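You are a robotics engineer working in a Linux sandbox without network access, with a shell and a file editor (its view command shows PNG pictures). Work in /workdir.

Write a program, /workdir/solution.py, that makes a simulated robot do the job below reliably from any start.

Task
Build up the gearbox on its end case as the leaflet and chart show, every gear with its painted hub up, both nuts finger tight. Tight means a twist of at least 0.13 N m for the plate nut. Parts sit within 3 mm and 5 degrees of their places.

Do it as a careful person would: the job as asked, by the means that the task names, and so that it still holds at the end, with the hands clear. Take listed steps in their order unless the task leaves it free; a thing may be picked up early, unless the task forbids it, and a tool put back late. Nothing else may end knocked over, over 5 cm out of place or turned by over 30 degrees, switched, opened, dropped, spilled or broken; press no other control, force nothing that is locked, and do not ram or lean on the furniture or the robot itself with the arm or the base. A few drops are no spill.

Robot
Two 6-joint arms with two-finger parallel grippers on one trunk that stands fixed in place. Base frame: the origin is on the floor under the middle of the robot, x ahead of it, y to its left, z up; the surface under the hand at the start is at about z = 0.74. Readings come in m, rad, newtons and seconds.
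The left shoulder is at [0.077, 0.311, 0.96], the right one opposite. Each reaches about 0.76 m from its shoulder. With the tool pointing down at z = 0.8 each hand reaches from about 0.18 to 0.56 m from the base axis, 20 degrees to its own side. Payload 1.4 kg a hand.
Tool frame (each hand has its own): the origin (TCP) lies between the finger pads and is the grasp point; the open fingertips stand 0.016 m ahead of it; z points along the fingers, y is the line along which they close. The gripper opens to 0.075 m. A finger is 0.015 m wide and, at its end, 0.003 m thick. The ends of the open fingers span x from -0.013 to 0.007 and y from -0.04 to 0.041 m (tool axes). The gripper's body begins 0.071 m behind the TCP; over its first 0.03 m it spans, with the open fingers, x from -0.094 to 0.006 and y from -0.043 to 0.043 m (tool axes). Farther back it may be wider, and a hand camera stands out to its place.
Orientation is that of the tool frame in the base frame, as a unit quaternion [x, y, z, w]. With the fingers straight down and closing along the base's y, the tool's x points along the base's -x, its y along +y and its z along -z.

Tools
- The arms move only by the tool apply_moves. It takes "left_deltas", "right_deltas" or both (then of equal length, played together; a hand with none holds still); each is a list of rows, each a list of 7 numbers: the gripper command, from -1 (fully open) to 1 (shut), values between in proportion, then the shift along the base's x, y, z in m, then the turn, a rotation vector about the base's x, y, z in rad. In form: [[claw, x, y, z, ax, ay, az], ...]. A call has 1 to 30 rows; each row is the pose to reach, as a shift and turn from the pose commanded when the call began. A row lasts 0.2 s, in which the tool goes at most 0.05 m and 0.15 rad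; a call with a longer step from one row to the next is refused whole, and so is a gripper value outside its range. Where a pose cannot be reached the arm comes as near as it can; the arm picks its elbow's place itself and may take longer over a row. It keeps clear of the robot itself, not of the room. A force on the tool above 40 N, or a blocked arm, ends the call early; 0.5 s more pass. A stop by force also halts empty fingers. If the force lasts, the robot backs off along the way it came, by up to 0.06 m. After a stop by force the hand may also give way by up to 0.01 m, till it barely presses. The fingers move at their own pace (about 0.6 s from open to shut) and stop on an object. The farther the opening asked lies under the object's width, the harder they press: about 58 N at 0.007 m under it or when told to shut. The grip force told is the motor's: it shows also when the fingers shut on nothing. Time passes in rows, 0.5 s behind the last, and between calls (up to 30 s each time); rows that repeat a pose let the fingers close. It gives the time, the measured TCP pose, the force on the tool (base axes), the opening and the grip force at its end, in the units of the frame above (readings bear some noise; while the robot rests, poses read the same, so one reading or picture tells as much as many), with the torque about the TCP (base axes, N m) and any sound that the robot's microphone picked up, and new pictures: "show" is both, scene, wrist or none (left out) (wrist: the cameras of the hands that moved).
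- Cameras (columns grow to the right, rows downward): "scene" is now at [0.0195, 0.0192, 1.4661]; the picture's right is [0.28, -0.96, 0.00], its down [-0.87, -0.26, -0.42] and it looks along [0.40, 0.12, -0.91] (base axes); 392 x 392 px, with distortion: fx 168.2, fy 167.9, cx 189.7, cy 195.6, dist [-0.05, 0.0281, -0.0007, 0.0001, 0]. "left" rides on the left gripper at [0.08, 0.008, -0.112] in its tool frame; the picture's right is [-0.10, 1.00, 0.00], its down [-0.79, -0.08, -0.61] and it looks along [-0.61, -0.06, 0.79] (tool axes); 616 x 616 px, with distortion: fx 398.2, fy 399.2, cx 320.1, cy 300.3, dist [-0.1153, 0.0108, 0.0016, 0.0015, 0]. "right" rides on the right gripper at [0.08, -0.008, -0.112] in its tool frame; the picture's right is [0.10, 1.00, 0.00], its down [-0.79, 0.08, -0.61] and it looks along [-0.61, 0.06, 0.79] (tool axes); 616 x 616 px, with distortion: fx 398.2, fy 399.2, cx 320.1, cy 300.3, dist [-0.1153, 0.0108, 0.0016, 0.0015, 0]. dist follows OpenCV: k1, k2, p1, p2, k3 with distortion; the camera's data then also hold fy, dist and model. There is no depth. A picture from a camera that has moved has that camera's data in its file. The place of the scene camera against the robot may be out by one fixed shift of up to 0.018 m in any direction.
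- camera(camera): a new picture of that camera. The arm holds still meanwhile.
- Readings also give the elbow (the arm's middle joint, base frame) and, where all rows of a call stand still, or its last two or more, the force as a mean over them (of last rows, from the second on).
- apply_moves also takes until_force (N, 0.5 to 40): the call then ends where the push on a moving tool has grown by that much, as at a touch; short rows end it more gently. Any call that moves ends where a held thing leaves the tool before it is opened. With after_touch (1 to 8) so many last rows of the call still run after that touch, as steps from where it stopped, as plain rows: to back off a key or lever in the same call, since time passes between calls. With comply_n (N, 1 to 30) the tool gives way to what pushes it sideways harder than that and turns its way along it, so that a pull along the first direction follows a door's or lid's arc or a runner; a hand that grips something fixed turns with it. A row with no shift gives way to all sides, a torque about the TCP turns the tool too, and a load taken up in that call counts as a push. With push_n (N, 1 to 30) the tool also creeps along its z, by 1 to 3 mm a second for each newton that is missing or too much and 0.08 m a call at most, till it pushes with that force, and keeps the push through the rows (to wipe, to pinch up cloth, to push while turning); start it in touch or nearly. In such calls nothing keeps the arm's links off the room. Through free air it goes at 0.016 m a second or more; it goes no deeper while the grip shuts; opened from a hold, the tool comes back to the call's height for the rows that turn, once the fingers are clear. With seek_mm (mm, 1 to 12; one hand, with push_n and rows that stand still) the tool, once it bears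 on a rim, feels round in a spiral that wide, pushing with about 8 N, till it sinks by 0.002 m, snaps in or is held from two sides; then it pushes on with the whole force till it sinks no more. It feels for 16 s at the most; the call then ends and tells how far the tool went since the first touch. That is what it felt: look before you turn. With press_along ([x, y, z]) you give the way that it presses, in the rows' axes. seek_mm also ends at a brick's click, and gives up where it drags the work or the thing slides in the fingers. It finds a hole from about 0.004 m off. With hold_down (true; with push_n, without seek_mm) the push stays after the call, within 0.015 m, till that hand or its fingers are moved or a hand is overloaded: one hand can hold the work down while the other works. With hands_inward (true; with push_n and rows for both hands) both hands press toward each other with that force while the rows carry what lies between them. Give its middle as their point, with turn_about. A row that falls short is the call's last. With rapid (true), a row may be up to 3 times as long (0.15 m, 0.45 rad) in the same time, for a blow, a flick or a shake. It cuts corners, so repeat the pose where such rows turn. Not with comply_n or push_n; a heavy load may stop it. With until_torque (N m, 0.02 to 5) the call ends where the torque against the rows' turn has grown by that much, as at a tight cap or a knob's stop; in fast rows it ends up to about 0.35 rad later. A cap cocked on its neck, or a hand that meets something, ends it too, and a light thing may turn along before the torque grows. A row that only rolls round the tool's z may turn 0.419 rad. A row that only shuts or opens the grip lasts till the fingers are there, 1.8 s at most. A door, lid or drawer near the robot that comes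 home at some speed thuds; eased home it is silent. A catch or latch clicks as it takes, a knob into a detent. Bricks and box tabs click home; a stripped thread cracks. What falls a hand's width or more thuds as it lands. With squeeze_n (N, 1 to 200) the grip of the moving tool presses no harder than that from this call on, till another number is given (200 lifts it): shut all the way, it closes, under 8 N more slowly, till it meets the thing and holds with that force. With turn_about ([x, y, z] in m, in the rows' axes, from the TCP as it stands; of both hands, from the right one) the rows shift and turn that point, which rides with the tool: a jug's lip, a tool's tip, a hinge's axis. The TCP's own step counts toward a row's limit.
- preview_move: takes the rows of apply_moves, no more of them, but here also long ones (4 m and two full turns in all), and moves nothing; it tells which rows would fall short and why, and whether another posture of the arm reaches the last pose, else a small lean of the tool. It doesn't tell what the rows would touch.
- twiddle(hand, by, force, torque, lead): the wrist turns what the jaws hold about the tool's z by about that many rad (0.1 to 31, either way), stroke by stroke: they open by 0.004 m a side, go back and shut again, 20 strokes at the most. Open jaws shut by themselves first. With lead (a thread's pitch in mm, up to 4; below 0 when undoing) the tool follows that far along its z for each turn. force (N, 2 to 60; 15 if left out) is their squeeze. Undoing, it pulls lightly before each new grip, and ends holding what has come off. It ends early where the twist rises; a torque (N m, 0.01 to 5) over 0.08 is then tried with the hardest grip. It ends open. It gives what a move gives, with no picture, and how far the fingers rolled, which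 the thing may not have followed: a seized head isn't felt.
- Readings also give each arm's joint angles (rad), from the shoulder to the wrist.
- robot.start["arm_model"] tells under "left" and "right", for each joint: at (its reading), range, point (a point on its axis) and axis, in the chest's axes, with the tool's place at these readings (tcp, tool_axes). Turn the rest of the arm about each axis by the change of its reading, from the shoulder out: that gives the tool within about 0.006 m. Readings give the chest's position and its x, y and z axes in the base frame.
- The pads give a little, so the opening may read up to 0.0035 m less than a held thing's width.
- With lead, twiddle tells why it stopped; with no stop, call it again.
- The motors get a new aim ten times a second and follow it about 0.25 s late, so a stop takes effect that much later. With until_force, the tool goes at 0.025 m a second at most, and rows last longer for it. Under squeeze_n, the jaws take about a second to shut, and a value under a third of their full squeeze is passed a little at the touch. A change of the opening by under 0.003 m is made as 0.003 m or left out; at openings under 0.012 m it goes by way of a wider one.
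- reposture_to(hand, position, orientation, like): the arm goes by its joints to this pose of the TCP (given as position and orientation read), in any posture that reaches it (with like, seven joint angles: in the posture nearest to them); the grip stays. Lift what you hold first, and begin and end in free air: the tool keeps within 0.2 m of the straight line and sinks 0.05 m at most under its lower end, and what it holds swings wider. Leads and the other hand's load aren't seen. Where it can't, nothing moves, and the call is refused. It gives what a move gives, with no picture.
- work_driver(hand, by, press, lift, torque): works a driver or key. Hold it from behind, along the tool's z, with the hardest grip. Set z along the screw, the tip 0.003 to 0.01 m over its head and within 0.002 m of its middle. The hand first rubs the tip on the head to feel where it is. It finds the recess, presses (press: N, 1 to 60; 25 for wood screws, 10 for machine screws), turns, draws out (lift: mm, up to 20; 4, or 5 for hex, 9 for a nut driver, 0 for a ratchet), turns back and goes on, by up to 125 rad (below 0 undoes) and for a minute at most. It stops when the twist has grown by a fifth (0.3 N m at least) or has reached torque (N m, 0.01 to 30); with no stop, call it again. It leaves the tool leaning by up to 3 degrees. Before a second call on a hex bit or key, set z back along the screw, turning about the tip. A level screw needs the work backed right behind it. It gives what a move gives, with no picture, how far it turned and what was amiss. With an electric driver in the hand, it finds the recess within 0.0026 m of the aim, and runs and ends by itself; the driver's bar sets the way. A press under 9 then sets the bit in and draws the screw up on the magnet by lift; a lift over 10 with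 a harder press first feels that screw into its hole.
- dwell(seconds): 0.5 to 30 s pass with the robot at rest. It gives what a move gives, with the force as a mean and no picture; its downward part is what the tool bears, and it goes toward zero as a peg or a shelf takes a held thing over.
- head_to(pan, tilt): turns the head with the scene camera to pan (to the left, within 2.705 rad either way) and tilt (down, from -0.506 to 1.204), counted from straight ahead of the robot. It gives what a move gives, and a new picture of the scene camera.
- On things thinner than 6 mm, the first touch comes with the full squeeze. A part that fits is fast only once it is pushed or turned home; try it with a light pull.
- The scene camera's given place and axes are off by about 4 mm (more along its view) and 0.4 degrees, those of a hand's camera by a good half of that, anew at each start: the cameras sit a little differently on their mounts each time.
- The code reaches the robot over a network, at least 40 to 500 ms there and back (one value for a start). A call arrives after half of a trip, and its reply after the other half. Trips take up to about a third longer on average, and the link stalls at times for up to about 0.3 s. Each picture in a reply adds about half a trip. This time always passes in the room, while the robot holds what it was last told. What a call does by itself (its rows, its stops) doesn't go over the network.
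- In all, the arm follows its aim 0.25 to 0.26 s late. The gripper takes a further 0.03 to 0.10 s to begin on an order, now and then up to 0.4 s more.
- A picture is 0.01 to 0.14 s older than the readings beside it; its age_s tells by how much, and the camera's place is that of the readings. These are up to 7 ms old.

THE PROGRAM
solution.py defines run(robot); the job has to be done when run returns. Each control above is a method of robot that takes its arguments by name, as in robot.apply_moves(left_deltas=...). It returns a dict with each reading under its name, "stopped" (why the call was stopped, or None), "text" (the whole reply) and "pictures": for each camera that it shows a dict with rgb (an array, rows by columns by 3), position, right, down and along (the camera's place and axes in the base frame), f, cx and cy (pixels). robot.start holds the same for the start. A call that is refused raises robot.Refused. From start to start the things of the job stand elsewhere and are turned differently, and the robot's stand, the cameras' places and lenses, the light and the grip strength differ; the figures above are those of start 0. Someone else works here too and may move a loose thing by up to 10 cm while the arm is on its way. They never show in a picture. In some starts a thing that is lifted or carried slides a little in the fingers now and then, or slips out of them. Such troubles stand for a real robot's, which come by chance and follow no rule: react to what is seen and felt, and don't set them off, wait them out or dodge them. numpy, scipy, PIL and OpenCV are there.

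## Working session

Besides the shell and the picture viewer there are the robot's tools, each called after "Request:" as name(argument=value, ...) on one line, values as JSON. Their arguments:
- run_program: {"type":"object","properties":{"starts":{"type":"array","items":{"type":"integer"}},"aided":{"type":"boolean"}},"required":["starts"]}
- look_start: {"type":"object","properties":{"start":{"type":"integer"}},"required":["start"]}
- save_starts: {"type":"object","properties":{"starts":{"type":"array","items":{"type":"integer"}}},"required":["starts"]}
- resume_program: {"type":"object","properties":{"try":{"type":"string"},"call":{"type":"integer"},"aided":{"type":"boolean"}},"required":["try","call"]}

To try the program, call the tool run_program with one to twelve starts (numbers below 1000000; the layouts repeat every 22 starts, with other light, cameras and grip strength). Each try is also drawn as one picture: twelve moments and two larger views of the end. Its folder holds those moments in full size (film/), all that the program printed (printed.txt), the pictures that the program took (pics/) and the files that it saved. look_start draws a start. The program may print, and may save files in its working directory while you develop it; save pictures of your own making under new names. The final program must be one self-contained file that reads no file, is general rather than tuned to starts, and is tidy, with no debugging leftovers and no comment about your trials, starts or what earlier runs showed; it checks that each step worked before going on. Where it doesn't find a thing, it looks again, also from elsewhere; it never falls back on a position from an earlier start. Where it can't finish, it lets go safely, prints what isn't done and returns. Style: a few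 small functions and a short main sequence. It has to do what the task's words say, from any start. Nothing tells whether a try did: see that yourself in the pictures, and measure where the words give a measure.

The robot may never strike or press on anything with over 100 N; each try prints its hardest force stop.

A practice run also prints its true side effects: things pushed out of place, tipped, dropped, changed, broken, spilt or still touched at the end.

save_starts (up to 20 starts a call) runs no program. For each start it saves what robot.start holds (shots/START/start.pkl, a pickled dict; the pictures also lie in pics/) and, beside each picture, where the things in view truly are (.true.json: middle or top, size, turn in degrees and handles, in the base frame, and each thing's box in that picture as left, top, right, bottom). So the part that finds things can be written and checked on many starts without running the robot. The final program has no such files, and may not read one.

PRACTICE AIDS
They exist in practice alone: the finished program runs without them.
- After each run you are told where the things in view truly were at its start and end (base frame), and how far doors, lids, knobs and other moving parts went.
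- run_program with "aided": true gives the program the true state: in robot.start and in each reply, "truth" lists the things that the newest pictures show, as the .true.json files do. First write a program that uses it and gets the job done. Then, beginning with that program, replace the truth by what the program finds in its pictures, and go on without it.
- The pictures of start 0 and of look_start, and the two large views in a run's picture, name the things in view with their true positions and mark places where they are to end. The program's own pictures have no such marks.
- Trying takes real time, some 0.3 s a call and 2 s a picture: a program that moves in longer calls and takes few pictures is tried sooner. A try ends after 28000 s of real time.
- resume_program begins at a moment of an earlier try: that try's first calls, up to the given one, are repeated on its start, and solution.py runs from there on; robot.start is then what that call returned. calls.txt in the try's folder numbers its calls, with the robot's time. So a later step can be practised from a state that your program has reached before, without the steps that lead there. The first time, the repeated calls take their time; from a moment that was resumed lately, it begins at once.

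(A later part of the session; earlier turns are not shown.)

Request:
run_program(starts=[1,2,3,4,5,6,7,9,10])

```text
start 1: the program ran to its end; ended at 44 s after 18 calls; force stops 0; side effects: none; picture: runs/019_start1/film.png
truly, at the start (base frame, m): forty tooth gear middle [0.624, 0.552, 0.75], turned -16.0 degrees; twenty-three tooth gear middle [0.475, 0.555, 0.75], turned 100.0 degrees; spacer sleeve middle [0.714, -0.192, 0.745], turned 141.0 degrees; synchro hub middle [0.494, -0.241, 0.745], turned 75.0 degrees; twenty-three tooth gear middle [0.369, 0.268, 0.75], turned 17.0 degrees; thirty-five tooth gear middle [0.373, 0.4, 0.75], turned 39.0 degrees; spacer sleeve middle [0.376, -0.207, 0.745], turned -38.0 degrees; spacer sleeve middle [0.569, -0.254, 0.745], turned -171.0 degrees; twenty-seven tooth gear middle [0.387, 0.526, 0.75], turned -144.0 degrees; thirty-one tooth gear middle [0.479, 0.413, 0.75], turned 104.0 degrees; spacer sleeve middle [0.594, -0.148, 0.745], turned 4.0 degrees; synchro hub middle [0.424, -0.426, 0.745], turned 41.0 degrees; thirty-one tooth gear middle [0.592, 0.335, 0.75], turned 85.0 degrees; twenty-seven tooth gear middle [0.5, 0.327, 0.75], turned 175.0 degrees; sealed bearing middle [0.358, -0.088, 0.746], turned 63.0 degrees; bearing plate middle [0.537, -0.067, 0.745], turned 10.0 degrees
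truly, at the end (base frame, m): eighteen tooth gear middle [0.58, 0.442, 0.75], turned -43.0 degrees; forty tooth gear middle [0.624, 0.552, 0.75], turned -16.0 degrees; twenty-three tooth gear middle [0.475, 0.555, 0.75], turned 100.0 degrees; spacer sleeve middle [0.714, -0.192, 0.745], turned 141.0 degrees; synchro hub middle [0.494, -0.241, 0.745], turned 75.0 degrees; twenty-three tooth gear middle [0.369, 0.268, 0.75], turned 17.0 degrees; thirty-five tooth gear middle [0.373, 0.4, 0.75], turned 39.0 degrees; spacer sleeve middle [0.376, -0.207, 0.745], turned -38.0 degrees; spacer sleeve middle [0.569, -0.254, 0.745], turned -171.0 degrees; twenty-seven tooth gear middle [0.387, 0.526, 0.75], turned -144.0 degrees; thirty-one tooth gear middle [0.479, 0.413, 0.75], turned 104.0 degrees; spacer sleeve middle [0.594, -0.148, 0.745], turned 4.0 degrees; synchro hub middle [0.424, -0.426, 0.745], turned 41.0 degrees; thirty-one tooth gear middle [0.592, 0.335, 0.75], turned 85.0 degrees; twenty-seven tooth gear middle [0.5, 0.327, 0.75], turned 175.0 degrees; sealed bearing middle [0.358, -0.088, 0.746], turned 63.0 degrees

start 2: the program ran to its end; ended at 50 s after 18 calls; force stops 0; side effects: none; picture: runs/019_start2/film.png
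truly, at the start (base frame, m): eighteen tooth gear middle [0.667, 0.381, 0.75], turned -109.0 degrees; forty tooth gear middle [0.604, 0.468, 0.75], turned -90.0 degrees; twenty-three tooth gear middle [0.479, 0.456, 0.75], turned 66.0 degrees; synchro hub middle [0.543, -0.334, 0.745], turned 161.0 degrees; twenty-three tooth gear middle [0.365, 0.173, 0.75], turned -6.0 degrees; thirty-five tooth gear middle [0.394, 0.353, 0.75], turned 41.0 degrees; spacer sleeve middle [0.351, -0.268, 0.745], turned -160.0 degrees; spacer sleeve middle [0.472, -0.351, 0.745], turned 68.0 degrees; twenty-seven tooth gear middle [0.357, 0.456, 0.75], turned 75.0 degrees; thirty-one tooth gear middle [0.556, 0.362, 0.75], turned 88.0 degrees; spacer sleeve middle [0.341, -0.051, 0.745], turned 70.0 degrees; synchro hub middle [0.633, -0.268, 0.745], turned -98.0 degrees; thirty-one tooth gear middle [0.687, 0.209, 0.75], turned -39.0 degrees; twenty-seven tooth gear middle [0.578, 0.244, 0.75], turned 155.0 degrees; sealed bearing middle [0.409, -0.352, 0.746], turned 149.0 degrees; sealed bearing middle [0.45, -0.23, 0.746], turned 84.0 degrees
truly, at the end (base frame, m): eighteen tooth gear middle [0.667, 0.381, 0.75], turned -109.0 degrees; forty tooth gear middle [0.604, 0.468, 0.75], turned -90.0 degrees; twenty-three tooth gear middle [0.479, 0.456, 0.75], turned 66.0 degrees; spacer sleeve middle [0.643, 0.04, 0.745], turned 168.0 degrees; synchro hub middle [0.543, -0.334, 0.745], turned 161.0 degrees; twenty-three tooth gear middle [0.365, 0.173, 0.75], turned -6.0 degrees; thirty-five tooth gear middle [0.394, 0.353, 0.75], turned 41.0 degrees; spacer sleeve middle [0.351, -0.268, 0.745], turned -160.0 degrees; spacer sleeve middle [0.472, -0.351, 0.745], turned 68.0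 degrees; twenty-seven tooth gear middle [0.357, 0.456, 0.75], turned 75.0 degrees; thirty-one tooth gear middle [0.556, 0.362, 0.75], turned 88.0 degrees; spacer sleeve middle [0.341, -0.051, 0.745], turned 70.0 degrees; synchro hub middle [0.633, -0.268, 0.745], turned -98.0 degrees; thirty-one tooth gear middle [0.687, 0.209, 0.75], turned -39.0 degrees; twenty-seven tooth gear middle [0.578, 0.244, 0.75], turned 155.0 degrees; sealed bearing middle [0.409, -0.352, 0.746], turned 149.0 degrees

start 3: the program ran to its end; ended at 45 s after 18 calls; force stops 0; side effects: none; picture: runs/019_start3/film.png
truly, at the start (base frame, m): eighteen tooth gear middle [0.677, 0.279, 0.75], turned -100.0 degrees; forty tooth gear middle [0.609, 0.517, 0.75], turned 58.0 degrees; twenty-three tooth gear middle [0.499, 0.561, 0.75], turned -61.0 degrees; spacer sleeve middle [0.496, -0.074, 0.745], turned 110.0 degrees; synchro hub middle [0.531, -0.258, 0.745], turned -105.0 degrees; twenty-three tooth gear middle [0.434, 0.281, 0.75], turned -118.0 degrees; thirty-five tooth gear middle [0.401, 0.377, 0.75], turned 33.0 degrees; spacer sleeve middle [0.356, -0.102, 0.745], turned 82.0 degrees; spacer sleeve middle [0.358, 0.043, 0.745], turned 150.0 degrees; twenty-seven tooth gear middle [0.384, 0.479, 0.75], turned 57.0 degrees; thirty-one tooth gear middle [0.558, 0.402, 0.75], turned 116.0 degrees; spacer sleeve middle [0.355, -0.383, 0.745], turned 8.0 degrees; synchro hub middle [0.529, -0.37, 0.745], turned -134.0 degrees; thirty-one tooth gear middle [0.692, 0.157, 0.75], turned -165.0 degrees; twenty-seven tooth gear middle [0.569, 0.303, 0.75], turned 174.0 degrees; sealed bearing middle [0.381, -0.226, 0.746], turned -178.0 degrees
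truly, at the end (base frame, m): eighteen tooth gear middle [0.677, 0.279, 0.75], turned -100.0 degrees; forty tooth gear middle [0.609, 0.517, 0.75], turned 58.0 degrees; twenty-three tooth gear middle [0.499, 0.561, 0.75], turned -61.0 degrees; spacer sleeve middle [0.496, -0.074, 0.745], turned 110.0 degrees; synchro hub middle [0.531, -0.258, 0.745], turned -105.0 degrees; twenty-three tooth gear middle [0.434, 0.281, 0.75], turned -118.0 degrees; thirty-five tooth gear middle [0.401, 0.377, 0.75], turned 33.0 degrees; spacer sleeve middle [0.356, -0.102, 0.745], turned 82.0 degrees; spacer sleeve middle [0.358, 0.043, 0.745], turned 150.0 degrees; twenty-seven tooth gear middle [0.384, 0.479, 0.75], turned 57.0 degrees; thirty-one tooth gear middle [0.558, 0.402, 0.75], turned 116.0 degrees; spacer sleeve middle [0.355, -0.383, 0.745], turned 8.0 degrees; synchro hub middle [0.529, -0.37, 0.745], turned -134.0 degrees; thirty-one tooth gear middle [0.692, 0.157, 0.75], turned -165.0 degrees; twenty-seven tooth gear middle [0.569, 0.303, 0.75], turned 174.0 degrees; sealed bearing middle [0.381, -0.226, 0.746], turned -178.0 degrees

start 4: the program ran to its end; ended at 45 s after 18 calls; force stops 0; side effects: none; picture: runs/019_start4/film.png
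truly, at the start (base frame, m): eighteen tooth gear middle [0.67, 0.36, 0.75], turned 179.0 degrees; forty tooth gear middle [0.593, 0.623, 0.75], turned 120.0 degrees; twenty-three tooth gear middle [0.403, 0.645, 0.75], turned -18.0 degrees; spacer sleeve middle [0.306, 0.113, 0.745], turned 47.0 degrees; synchro hub middle [0.542, -0.314, 0.745], turned -178.0 degrees; twenty-three tooth gear middle [0.3, 0.371, 0.75], turned 53.0 degrees; thirty-five tooth gear middle [0.334, 0.507, 0.75], turned 138.0 degrees; spacer sleeve middle [0.645, 0.056, 0.745], turned -82.0 degrees; spacer sleeve middle [0.517, -0.2, 0.745], turned -11.0 degrees; twenty-seven tooth gear middle [0.324, 0.642, 0.75], turned 81.0 degrees; thirty-one tooth gear middle [0.451, 0.489, 0.75], turned 84.0 degrees; spacer sleeve middle [0.378, -0.09, 0.745], turned -139.0 degrees; synchro hub middle [0.314, -0.201, 0.745], turned -173.0 degrees; thirty-one tooth gear middle [0.594, 0.247, 0.75], turned 168.0 degrees; twenty-seven tooth gear middle [0.501, 0.388, 0.75], turned -104.0 degrees; sealed bearing middle [0.342, -0.28, 0.746], turned -89.0 degrees
truly, at the end (base frame, m): eighteen tooth gear middle [0.67, 0.36, 0.75], turned 179.0 degrees; forty tooth gear middle [0.593, 0.623, 0.75], turned 120.0 degrees; twenty-three tooth gear middle [0.403, 0.645, 0.75], turned -18.0 degrees; spacer sleeve middle [0.306, 0.113, 0.745], turned 47.0 degrees; synchro hub middle [0.542, -0.314, 0.745], turned -178.0 degrees; twenty-three tooth gear middle [0.3, 0.371, 0.75], turned 53.0 degrees; thirty-five tooth gear middle [0.334, 0.507, 0.75], turned 138.0 degrees; spacer sleeve middle [0.645, 0.056, 0.745], turned -82.0 degrees; spacer sleeve middle [0.517, -0.2, 0.745], turned -11.0 degrees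; twenty-seven tooth gear middle [0.324, 0.642, 0.75], turned 81.0 degrees; thirty-one tooth gear middle [0.451, 0.489, 0.75], turned 84.0 degrees; spacer sleeve middle [0.378, -0.09, 0.745], turned -139.0 degrees; synchro hub middle [0.314, -0.201, 0.745], turned -173.0 degrees; thirty-one tooth gear middle [0.594, 0.247, 0.75], turned 168.0 degrees; twenty-seven tooth gear middle [0.501, 0.388, 0.75], turned -104.0 degrees; sealed bearing middle [0.342, -0.28, 0.746], turned -89.0 degrees

start 5: the program ran to its end; ended at 45 s after 18 calls; force stops 0; side effects: none; picture: runs/019_start5/film.png
truly, at the start (base frame, m): forty tooth gear middle [0.592, 0.655, 0.75], turned -43.0 degrees; twenty-three tooth gear middle [0.472, 0.578, 0.75], turned -64.0 degrees; spacer sleeve middle [0.371, 0.046, 0.745], turned -57.0 degrees; synchro hub middle [0.389, -0.131, 0.745], turned -152.0 degrees; twenty-three tooth gear middle [0.412, 0.355, 0.75], turned 179.0 degrees; thirty-five tooth gear middle [0.411, 0.46, 0.75], turned -72.0 degrees; spacer sleeve middle [0.414, -0.368, 0.745], turned 43.0 degrees; spacer sleeve middle [0.709, -0.2, 0.745], turned -138.0 degrees; twenty-seven tooth gear middle [0.381, 0.562, 0.75], turned -51.0 degrees; thirty-one tooth gear middle [0.6, 0.445, 0.75], turned 69.0 degrees; spacer sleeve middle [0.705, -0.311, 0.745], turned 179.0 degrees; synchro hub middle [0.358, -0.293, 0.745], turned -141.0 degrees; thirty-one tooth gear middle [0.673, 0.335, 0.75], turned -18.0 degrees; twenty-seven tooth gear middle [0.544, 0.362, 0.75], turned 179.0 degrees; sealed bearing middle [0.588, -0.151, 0.746], turned -78.0 degrees; sealed bearing middle [0.543, -0.233, 0.746], turned 174.0 degrees
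truly, at the end (base frame, m): eighteen tooth gear middle [0.666, 0.542, 0.75], turned 30.0 degrees; forty tooth gear middle [0.592, 0.655, 0.75], turned -43.0 degrees; twenty-three tooth gear middle [0.472, 0.578, 0.75], turned -64.0 degrees; spacer sleeve middle [0.371, 0.046, 0.745], turned -57.0 degrees; synchro hub middle [0.389, -0.131, 0.745], turned -152.0 degrees; twenty-three tooth gear middle [0.412, 0.355, 0.75], turned 179.0 degrees; thirty-five tooth gear middle [0.411, 0.46, 0.75], turned -72.0 degrees; spacer sleeve middle [0.414, -0.368, 0.745], turned 43.0 degrees; spacer sleeve middle [0.709, -0.2, 0.745], turned -138.0 degrees; twenty-seven tooth gear middle [0.381, 0.562, 0.75], turned -51.0 degrees; thirty-one tooth gear middle [0.6, 0.445, 0.75], turned 69.0 degrees; spacer sleeve middle [0.705, -0.311, 0.745], turned 179.0 degrees; synchro hub middle [0.358, -0.293, 0.745], turned -141.0 degrees; thirty-one tooth gear middle [0.673, 0.335, 0.75], turned -18.0 degrees; twenty-seven tooth gear middle [0.544, 0.362, 0.75], turned 179.0 degrees; sealed bearing middle [0.588, -0.151, 0.746], turned -78.0 degrees

start 6: the program ran to its end; ended at 48 s after 18 calls; force stops 0; side effects: none; picture: runs/019_start6/film.png
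truly, at the start (base frame, m): eighteen tooth gear middle [0.442, 0.552, 0.75], turned 156.0 degrees; forty tooth gear middle [0.282, 0.72, 0.75], turned -113.0 degrees; twenty-three tooth gear middle [0.357, 0.512, 0.75], turned 105.0 degrees; spacer sleeve middle [0.55, 0.098, 0.745], turned 18.0 degrees; synchro hub middle [0.567, -0.283, 0.745], turned -80.0 degrees; twenty-three tooth gear middle [0.272, 0.348, 0.75], turned 20.0 degrees; thirty-five tooth gear middle [0.255, 0.498, 0.75], turned -69.0 degrees; spacer sleeve middle [0.303, -0.096, 0.745], turned 84.0 degrees; spacer sleeve middle [0.259, -0.168, 0.745], turned 173.0 degrees; twenty-seven tooth gear middle [0.322, 0.613, 0.75], turned 100.0 degrees; thirty-one tooth gear middle [0.53, 0.396, 0.75], turned 64.0 degrees; spacer sleeve middle [0.612, -0.127, 0.745], turned -158.0 degrees; synchro hub middle [0.492, -0.094, 0.745], turned 109.0 degrees; thirty-one tooth gear middle [0.56, 0.174, 0.75], turned 21.0 degrees; twenty-seven tooth gear middle [0.421, 0.43, 0.75], turned 133.0 degrees; sealed bearing middle [0.481, -0.174, 0.746], turned -3.0 degrees
truly, at the end (base frame, m): eighteen tooth gear middle [0.442, 0.552, 0.75], turned 156.0 degrees; forty tooth gear middle [0.282, 0.72, 0.75], turned -113.0 degrees; twenty-three tooth gear middle [0.357, 0.512, 0.75], turned 105.0 degrees; spacer sleeve middle [0.55, 0.098, 0.745], turned 18.0 degrees; synchro hub middle [0.567, -0.283, 0.745], turned -80.0 degrees; twenty-three tooth gear middle [0.272, 0.348, 0.75], turned 20.0 degrees; thirty-five tooth gear middle [0.255, 0.498, 0.75], turned -69.0 degrees; spacer sleeve middle [0.303, -0.096, 0.745], turned 84.0 degrees; spacer sleeve middle [0.259, -0.168, 0.745], turned 173.0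 degrees; twenty-seven tooth gear middle [0.322, 0.613, 0.75], turned 100.0 degrees; thirty-one tooth gear middle [0.53, 0.396, 0.75], turned 64.0 degrees; synchro hub middle [0.492, -0.094, 0.745], turned 109.0 degrees; thirty-one tooth gear middle [0.56, 0.174, 0.75], turned 21.0 degrees; twenty-seven tooth gear middle [0.421, 0.43, 0.75], turned 133.0 degrees; sealed bearing middle [0.481, -0.174, 0.746], turned -3.0 degrees; sealed bearing middle [0.572, -0.194, 0.746], turned -7.0 degrees

start 7: the program ran to its end; ended at 51 s after 18 calls; force stops 0; side effects: none; picture: runs/019_start7/film.png
truly, at the start (base frame, m): eighteen tooth gear middle [0.625, 0.402, 0.75], turned 149.0 degrees; forty tooth gear middle [0.633, 0.612, 0.75], turned 158.0 degrees; twenty-three tooth gear middle [0.512, 0.587, 0.75], turned -38.0 degrees; spacer sleeve middle [0.378, 0.188, 0.745], turned -80.0 degrees; twenty-three tooth gear middle [0.447, 0.35, 0.75], turned -11.0 degrees; thirty-five tooth gear middle [0.417, 0.458, 0.75], turned 11.0 degrees; spacer sleeve middle [0.373, 0.053, 0.745], turned 117.0 degrees; spacer sleeve middle [0.354, -0.218, 0.745], turned -139.0 degrees; twenty-seven tooth gear middle [0.366, 0.575, 0.75], turned 92.0 degrees; thirty-one tooth gear middle [0.544, 0.448, 0.75], turned 100.0 degrees; spacer sleeve middle [0.396, -0.125, 0.745], turned -115.0 degrees; synchro hub middle [0.711, 0.093, 0.745], turned 132.0 degrees; thirty-one tooth gear middle [0.653, 0.292, 0.75], turned 120.0 degrees; twenty-seven tooth gear middle [0.543, 0.341, 0.75], turned 164.0 degrees; sealed bearing middle [0.33, -0.144, 0.746], turned 98.0 degrees; sealed bearing middle [0.422, -0.027, 0.746], turned -133.0 degrees
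truly, at the end (base frame, m): eighteen tooth gear middle [0.625, 0.402, 0.75], turned 149.0 degrees; forty tooth gear middle [0.633, 0.612, 0.75], turned 158.0 degrees; twenty-three tooth gear middle [0.512, 0.587, 0.75], turned -38.0 degrees; spacer sleeve middle [0.378, 0.188, 0.745], turned -80.0 degrees; synchro hub middle [0.547, -0.319, 0.745], turned -75.0 degrees; twenty-three tooth gear middle [0.447, 0.35, 0.75], turned -11.0 degrees; thirty-five tooth gear middle [0.417, 0.458, 0.75], turned 11.0 degrees; spacer sleeve middle [0.373, 0.053, 0.745], turned 117.0 degrees; spacer sleeve middle [0.354, -0.218, 0.745], turned -139.0 degrees; twenty-seven tooth gear middle [0.366, 0.575, 0.75], turned 92.0 degrees; thirty-one tooth gear middle [0.544, 0.448, 0.75], turned 100.0 degrees; spacer sleeve middle [0.396, -0.125, 0.745], turned -115.0 degrees; synchro hub middle [0.711, 0.093, 0.745], turned 132.0 degrees; thirty-one tooth gear middle [0.653, 0.292, 0.75], turned 120.0 degrees; twenty-seven tooth gear middle [0.543, 0.341, 0.75], turned 164.0 degrees; sealed bearing middle [0.33, -0.144, 0.746], turned 98.0 degrees

start 9: the program ran to its end; ended at 46 s after 18 calls; force stops 0; side effects: none; picture: runs/019_start9/film.png
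truly, at the start (base frame, m): eighteen tooth gear middle [0.688, 0.424, 0.75], turned -87.0 degrees; forty tooth gear middle [0.62, 0.515, 0.75], turned 107.0 degrees; twenty-three tooth gear middle [0.488, 0.517, 0.75], turned 113.0 degrees; spacer sleeve middle [0.502, -0.068, 0.745], turned -82.0 degrees; synchro hub middle [0.651, -0.283, 0.745], turned 39.0 degrees; twenty-three tooth gear middle [0.378, 0.297, 0.75], turned 25.0 degrees; thirty-five tooth gear middle [0.415, 0.394, 0.75], turned 166.0 degrees; spacer sleeve middle [0.569, -0.231, 0.745], turned -140.0 degrees; spacer sleeve middle [0.347, -0.185, 0.745], turned -106.0 degrees; twenty-seven tooth gear middle [0.412, 0.55, 0.75], turned 89.0 degrees; thirty-one tooth gear middle [0.635, 0.342, 0.75], turned 73.0 degrees; spacer sleeve middle [0.4, -0.423, 0.745], turned 67.0 degrees; synchro hub middle [0.463, -0.307, 0.745], turned 111.0 degrees; thirty-one tooth gear middle [0.647, 0.18, 0.75], turned -163.0 degrees; twenty-seven tooth gear middle [0.54, 0.341, 0.75], turned 172.0 degrees; sealed bearing middle [0.367, 0.082, 0.746], turned 42.0 degrees
truly, at the end (base frame, m): eighteen tooth gear middle [0.688, 0.424, 0.75], turned -87.0 degrees; forty tooth gear middle [0.62, 0.515, 0.75], turned 107.0 degrees; twenty-three tooth gear middle [0.488, 0.517, 0.75], turned 113.0 degrees; spacer sleeve middle [0.502, -0.068, 0.745], turned -82.0 degrees; synchro hub middle [0.651, -0.283, 0.745], turned 39.0 degrees; twenty-three tooth gear middle [0.378, 0.297, 0.75], turned 25.0 degrees; thirty-five tooth gear middle [0.415, 0.394, 0.75], turned 166.0 degrees; spacer sleeve middle [0.569, -0.231, 0.745], turned -140.0 degrees; spacer sleeve middle [0.347, -0.185, 0.745], turned -106.0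 degrees; twenty-seven tooth gear middle [0.412, 0.55, 0.75], turned 89.0 degrees; thirty-one tooth gear middle [0.635, 0.342, 0.75], turned 73.0 degrees; spacer sleeve middle [0.4, -0.423, 0.745], turned 67.0 degrees; synchro hub middle [0.463, -0.307, 0.745], turned 111.0 degrees; thirty-one tooth gear middle [0.647, 0.18, 0.75], turned -163.0 degrees; twenty-seven tooth gear middle [0.54, 0.341, 0.75], turned 172.0 degrees; sealed bearing middle [0.367, 0.082, 0.746], turned 42.0 degrees

start 10: the program did not end by itself; ended at 46 s after 18 calls; force stops 0; side effects: none; picture: runs/019_start10/film.png
truly, at the start (base frame, m): eighteen tooth gear middle [0.607, 0.442, 0.75], turned 35.0 degrees; forty tooth gear middle [0.559, 0.589, 0.75], turned 62.0 degrees; twenty-three tooth gear middle [0.384, 0.624, 0.75], turned 105.0 degrees; spacer sleeve middle [0.484, -0.079, 0.745], turned 91.0 degrees; synchro hub middle [0.531, -0.292, 0.745], turned -113.0 degrees; twenty-three tooth gear middle [0.417, 0.401, 0.75], turned 0.0 degrees; thirty-five tooth gear middle [0.31, 0.502, 0.75], turned 29.0 degrees; spacer sleeve middle [0.344, -0.159, 0.745], turned 153.0 degrees; spacer sleeve middle [0.587, -0.194, 0.745], turned -15.0 degrees; twenty-seven tooth gear middle [0.31, 0.613, 0.75], turned 6.0 degrees; thirty-one tooth gear middle [0.423, 0.529, 0.75], turned -100.0 degrees; spacer sleeve middle [0.463, -0.215, 0.745], turned 5.0 degrees; synchro hub middle [0.519, 0.062, 0.745], turned 66.0 degrees; thirty-one tooth gear middle [0.568, 0.356, 0.75], turned 164.0 degrees; twenty-seven tooth gear middle [0.273, 0.292, 0.75], turned 165.0 degrees; sealed bearing middle [0.529, -0.196, 0.746], turned -84.0 degrees
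truly, at the end (base frame, m): eighteen tooth gear middle [0.607, 0.442, 0.75], turned 35.0 degrees; forty tooth gear middle [0.559, 0.589, 0.75], turned 62.0 degrees; twenty-three tooth gear middle [0.384, 0.624, 0.75], turned 105.0 degrees; spacer sleeve middle [0.484, -0.079, 0.745], turned 91.0 degrees; synchro hub middle [0.531, -0.292, 0.745], turned -113.0 degrees; twenty-three tooth gear middle [0.417, 0.401, 0.75], turned 0.0 degrees; thirty-five tooth gear middle [0.31, 0.502, 0.75], turned 29.0 degrees; spacer sleeve middle [0.344, -0.159, 0.745], turned 153.0 degrees; spacer sleeve middle [0.587, -0.194, 0.745], turned -15.0 degrees; twenty-seven tooth gear middle [0.31, 0.613, 0.75], turned 6.0 degrees; thirty-one tooth gear middle [0.423, 0.529, 0.75], turned -100.0 degrees; spacer sleeve middle [0.463, -0.215, 0.745], turned 5.0 degrees; synchro hub middle [0.519, 0.062, 0.745], turned 66.0 degrees; thirty-one tooth gear middle [0.568, 0.356, 0.75], turned 164.0 degrees; twenty-seven tooth gear middle [0.273, 0.292, 0.75], turned 165.0 degrees; sealed bearing middle [0.529, -0.196, 0.746], turned -84.0 degrees
```

```bash
cd /workdir; tail -12 runs/019_start10/printed.txt; cat runs/019_start10/log.txt | tail -22 | cut -c1-150; for s in 1 2 3 4 5 6 7 9; do echo -n "$s: "; grep found runs/019_start$s/log.txt | awk '{for(i=3;i<=NF;i++) if($i ~ /^[01]\.[0-9][0-9]$/){printf "%s%s ", substr($3,1,3), $i; break}}'; echo; done
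```

```text
17 42.7 apply_moves {'right_deltas': 13, 'show': 'wrist'} None []
18 45.4 apply_moves {'right_deltas': 10, 'show': 'wrist'} None []
#    found plate 0.94 [335.8 -19.3]
#    found white gear 0.76 [617.4 432.1]
#    found yellow gear 0.71 [426.4 393.9]
#    found yellow gear 0.47 [394.8 616.6]
#    found green gear 0.84 [280.2 287.5]
#    found green gear 0.84 [322.  609.4]
#    found blue gear 0.91 [434.4 522.4]
#    found blue gear 0.86 [576.  346.1]
#    found orange gear 0.96 [320.7 497.2]
#    found red gear 0.87 [572.1 580.6]
#    found bearing 0.94 [ 258.5 -296.3]
#    found bearing 0.84 [ 526.9 -205.8]
#    found brass hub 0.93 [521.5  53.2]
#    found brass hub 0.92 [ 527.6 -301.4]
#    found sleeve 0.93 [ 459.2 -224.2]
#    found sleeve 0.93 [ 584.1 -204.3]
#    found sleeve 0.92 [483.2 -88.2]
#    found sleeve 0.85 [ 342.4 -166. ]
#    found nut 0.71 [555.2 -18.5]
#    found nut 0.67 [ 347.2 -253.2]
1: pla0.95 whi0.76 yel0.54 yel0.42 gre0.86 gre0.65 blu0.85 blu0.80 ora0.80 red0.74 bea0.86 bea0.82 bra0.98 bra0.93 sle0.89 sle0.88 sle0.84 sle0.79 nut0.76 nut0.47 
2: pla0.94 whi0.74 yel0.58 yel0.50 gre0.93 gre0.74 blu0.85 blu0.72 ora0.75 red0.85 bea0.89 bea0.85 bra0.89 bra0.83 sle0.86 sle0.85 sle0.81 sle0.81 nut0.63 nut0.61 
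3: pla0.93 whi0.70 yel0.49 yel0.35 gre0.90 gre0.73 blu0.86 blu0.73 ora0.63 red0.80 bea0.85 bea0.68 bra0.90 bra0.87 sle0.90 sle0.87 sle0.77 sle0.76 nut0.81 nut0.58 
4: pla0.94 whi0.73 yel0.62 yel0.54 gre0.81 gre0.81 blu0.91 blu0.80 ora0.90 red0.85 bea0.94 bea0.87 bra0.98 bra0.94 sle0.86 sle0.86 sle0.85 sle0.83 nut0.63 nut0.57 
5: pla0.95 whi0.70 yel0.62 yel0.43 gre0.87 gre0.76 blu0.83 blu0.78 ora0.92 red0.81 bea0.85 bea0.80 bra0.92 bra0.90 sle0.87 sle0.85 sle0.80 sle0.76 nut0.72 nut0.68 
6: pla0.91 whi0.91 yel0.68 yel0.64 gre0.89 gre0.83 blu0.87 blu0.79 ora0.97 red0.91 bea0.89 bea0.85 bra0.96 bra0.88 sle0.90 sle0.86 sle0.85 sle0.83 nut0.77 nut0.72 
7: pla0.93 whi0.68 yel0.60 yel0.38 gre0.84 gre0.71 blu0.84 blu0.72 ora0.75 red0.76 bea0.81 bea0.76 bra0.90 bra0.65 sle0.89 sle0.82 sle0.82 sle0.81 nut0.64 nut0.57 
9: pla0.86 whi0.70 yel0.51 yel0.49 gre0.86 gre0.68 blu0.77 blu0.73 ora0.84 red0.80 bea0.78 bea0.77 bra0.81 bra0.75 sle0.89 sle0.83 sle0.74 sle0.66 nut0.89 nut0.84 
```

```bash
cd /workdir && ls && wc -l src/*.py dev/*.py && cat src/a_base.py src/b_model.py
```

```text
dev
pics
runs
shots
solution.py
src
start0
   134 src/a_base.py
    66 src/b_model.py
   247 src/c_view.py
   316 src/d_find.py
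   141 src/e_arm.py
   124 src/f_plan.py
   122 src/g_bench.py
   204 src/h_work.py
    38 dev/ba.py
  1396 dev/built.py
    17 dev/e10.py
    18 dev/e11.py
     6 dev/e12.py
    19 dev/e2.py
    29 dev/e3.py
    32 dev/e4.py
     6 dev/e5.py
    11 dev/e6.py
    29 dev/e7.py
    26 dev/e8.py
     9 dev/e9.py
    46 dev/edge.py
    33 dev/fitm.py
    17 dev/geo.py
    32 dev/harness.py
    43 dev/hook.py
    31 dev/kin.py
    14 dev/lay.py
    17 dev/lib.py
    12 dev/mont.py
    24 dev/ov.py
    54 dev/sfm.py
    23 dev/t1.py
    12 dev/t10.py
    11 dev/t11.py
    16 dev/t12.py
    12 dev/t13.py
    15 dev/t14.py
    29 dev/t15.py
     9 dev/t16.py
    18 dev/t17.py
    11 dev/t18.py
    37 dev/t19.py
    15 dev/t2.py
    11 dev/t20.py
    44 dev/t21.py
    14 dev/t22.py
    18 dev/t3.py
    16 dev/t4.py
    22 dev/t5.py
    33 dev/t6.py
    28 dev/t7.py
    14 dev/t8.py
    23 dev/t9.py
    18 dev/top.py
  3762 total
"""Builds the gearbox on its end case, level by level, with two soft arms and their hand cameras."""
from collections import Counter, namedtuple
from dataclasses import dataclass
from itertools import combinations

import cv2
import numpy as np
from scipy.linalg import block_diag
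from scipy.spatial.distance import cdist
from scipy.spatial.transform import Rotation

MM = 0.001
BENCH = 0.74
UP = np.array([0.0, 0.0, 1.0])


class Trouble(Exception):
    """A step could not be done."""


# ---------------------------------------------------------------- geometry

def rot_x(a):
    c, s = np.cos(a), np.sin(a)
    return np.array([[1, 0, 0], [0, c, -s], [0, s, c]])


def rot_y(a):
    c, s = np.cos(a), np.sin(a)
    return np.array([[c, 0, s], [0, 1, 0], [-s, 0, c]])


def rot_z(a):
    c, s = np.cos(a), np.sin(a)
    return np.array([[c, -s, 0], [s, c, 0], [0, 0, 1]])


def turn(vector):
    return cv2.Rodrigues(np.array(vector, float))[0]


def turn_between(R, R0):
    return Rotation.from_matrix(R @ R0.T).as_rotvec()


def shifted(pose, by):
    return pose[0] + by[:3], turn(by[3:]) @ pose[1]


def difference(pose, pose0):
    return np.r_[pose[0] - pose0[0], turn_between(pose[1], pose0[1])]


def carried(pose, inner):
    """The pose `inner`, given in the frame of `pose`, in the frame that `pose` is given in."""
    return pose[0] + pose[1] @ inner[0], pose[1] @ inner[1]


def inverted(pose):
    return -pose[1].T @ pose[0], pose[1].T


def placed(pose, points):
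    return points @ pose[1].T + pose[0]


def facing(yaw, lean):
    """Tool axes with the jaws level: fingers down, leaning by `lean` toward the heading `yaw`."""
    return rot_z(yaw) @ rot_y(np.pi - lean)


def spread(*axes):
    """All combinations of the given coordinates, one to a row."""
    return np.stack(np.meshgrid(*axes, indexing="ij"), -1).reshape(-1, len(axes))


def length(vectors):
    return np.linalg.norm(vectors, axis=-1)


def jacobian(f, x, step=1e-5):
    y = f(x)
    return y, np.column_stack([(f(x + d) - y) / step for d in np.eye(len(x)) * step])


# ---------------------------------------------------------------- the arm's linkage

Q_MIN = np.array([-2.55, -1.50, 0.42, -1.50, 0.25, -2.02])
Q_MAX = np.array([2.98, 2.02, 3.02, 1.50, 2.90, 2.02])
SHOULDER = np.array([0.06, 0.30, 0.96])
REACH_OUT, UPPER_ARM, FOREARM, WRIST = 0.02, 0.264, np.array([-0.06, 0, 0.245]), 0.074
HAND = np.array([0.044, 0, 0.1663])


def linkage(side, q):
    """Tool pose, and each joint's point and axis, at the joint angles q (side: 1 left, -1 right)."""
    R = rot_z(-side * q[0])
    points, axes = [SHOULDER * [1, side, 1]], [-side * UP]
    points.append(points[0] + R[:, 0] * REACH_OUT)
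    for angle, link in zip(q[1:4], (UP * UPPER_ARM, FOREARM, UP * WRIST)):
        axes.append(R[:, 1])
        R = R @ rot_y(angle)
        points.append(points[-1] + R @ link)
    axes.append(-side * R[:, 0])
    R = R @ rot_x(-side * (q[4] - np.pi / 2)) @ rot_z(-side * q[5])
    return (points[-1] + R @ HAND, R), np.array(points + points[-1:]), np.array(axes + [-side * R[:, 2]])


def forward(side, q):
    return linkage(side, q)[0]


def slack(q):
    """How far the joints are from the nearest end of their ranges."""
    return np.minimum(q - Q_MIN, Q_MAX - q).min()


def inverse(side, pose):
    """Joint angles for a tool pose; beyond the arm's length, those of the stretched arm."""
    w = pose[0] - pose[1] @ HAND - SHOULDER * [1, side, 1]
    swing = np.arctan2(w[1], w[0])
    M = rot_z(-swing) @ pose[1]
    dip, bend = np.arctan2(M[0, 2], M[2, 2]) % (2 * np.pi), np.arcsin(np.clip(-M[1, 2], -1, 1))
    N = (rot_y(dip) @ rot_x(bend)).T @ M
    r, h = np.hypot(w[0], w[1]) - REACH_OUT - WRIST * np.sin(dip), w[2] - WRIST * np.cos(dip)
    fore = np.linalg.norm(FOREARM)
    cosine = min((r * r + h * h - UPPER_ARM ** 2 - fore ** 2) / (2 * UPPER_ARM * fore), 0.99)
    fold = np.arccos(cosine)
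    lift = np.arctan2(r, h) - np.arctan2(fore * np.sin(fold), UPPER_ARM + fore * cosine)
    elbow = fold - np.arctan2(FOREARM[0], FOREARM[2])
    return np.array([-side * swing, lift, elbow, dip - lift - elbow, np.pi / 2 - side * bend,
                     -side * np.arctan2(N[1, 0], N[0, 0])])


def twists(points, axes, at):
    """Shift of the point `at` and turn, per radian about each axis."""
    return np.r_[np.cross(axes, at - points).T, axes.T]


class Model:
    """Where an arm's tool and camera truly are for given joint readings; learnt from the pictures."""

    ZERO, SAG, PLAY, BASE, PALM = (slice(a, a + 6) for a in range(0, 30, 6))
    DOUBT = np.r_[25, 10, 10, 50, 50, 50, 0.1, 1, 1, 6, 6, 0.1, 3, 1, 1, 2, 3, 2,
                  4, 4, 4, 12, 20, 0.1, 1, 1, 1, 4, 4, 4] * MM
    SCATTER = np.array([1.2, 0.7, 0.7, 1.5, 1.5, 1.8]) * MM

    def __init__(self, side, mount):
        self.side, self.mount, self.shoulder = side, mount, SHOULDER * [1, side, 1]
        self.values = np.zeros(30)
        self.doubt()

    def doubt(self):
        self.mean, self.weight, self.leftovers = np.zeros(30), np.diag(self.DOUBT ** -2.0), np.zeros((0, 12))

    def ends(self):
        """How the arm's foot and its palm sit, against the drawing."""
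        foot = carried(shifted((self.shoulder, np.eye(3)), self.values[self.BASE]), (-self.shoulder, np.eye(3)))
        return foot, shifted((np.zeros(3), np.eye(3)), self.values[self.PALM])

    def torques(self, q, load):
        tool, points, axes = linkage(self.side, q)
        masses = np.array([0, 1.4, 1.0, 0.4, 0.4, 0.7, load])
        centres = np.array([points[0], points[1:3].mean(0), points[2:4].mean(0), points[3], points[4],
                            points[4] + 0.07 * tool[1][:, 2], tool[0]])
        moments = [masses[j:] @ (centres[j:] - points[j]) for j in range(6)]
        return (axes * np.cross(moments, -9.8 * UP)).sum(1)

    def leftover(self, q):
        """What the model left unexplained in the latest pictures taken near this posture."""
        seen, extras = self.leftovers[:, :6], self.leftovers[:, 6:]
        near = 0.8 * np.exp(-np.sum((q - seen) ** 2, 1) / 0.25)
        return near * np.cumprod(1 - near) / (1 - near) @ extras

    def bend(self, q, play, load):
        v = self.values
        return v[self.ZERO] + v[self.SAG] * self.torques(q, load) + v[self.PLAY] * play

    def tool(self, q, play=0, load=0):
        foot, palm = self.ends()
        return carried(carried(foot, forward(self.side, q + self.bend(q, play, load) + self.leftover(q))), palm)

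    def readings_for(self, pose, load=0):
        """The joint readings at which the tool truly has this pose."""
        foot, palm = self.ends()
        true = inverse(self.side, carried(carried(inverted(foot), pose), inverted(palm)))
        q = true - self.values[self.ZERO]
        return true - self.bend(q, 0, load) - self.leftover(q)

    def camera(self, q, play, load, extra):
        """The camera's pose, and how it moves with each of the model's values."""
        foot, palm = self.ends()
        tool, points, axes = linkage(self.side, q + self.bend(q, play, load) + extra)
        tool, shifts = carried(carried(foot, tool), palm), np.eye(6)[:, :3]
        pose = carried(tool, self.mount)
        joints = twists(placed(foot, points), axes @ foot[1].T, pose[0])
        rigid = [np.c_[shifts @ R, twists(pivot, R.T, pose[0])] for pivot, R in ((self.shoulder, np.eye(3)), tool)]
        return pose, np.hstack([joints, joints * self.torques(q, load), joints * play] + rigid)
```

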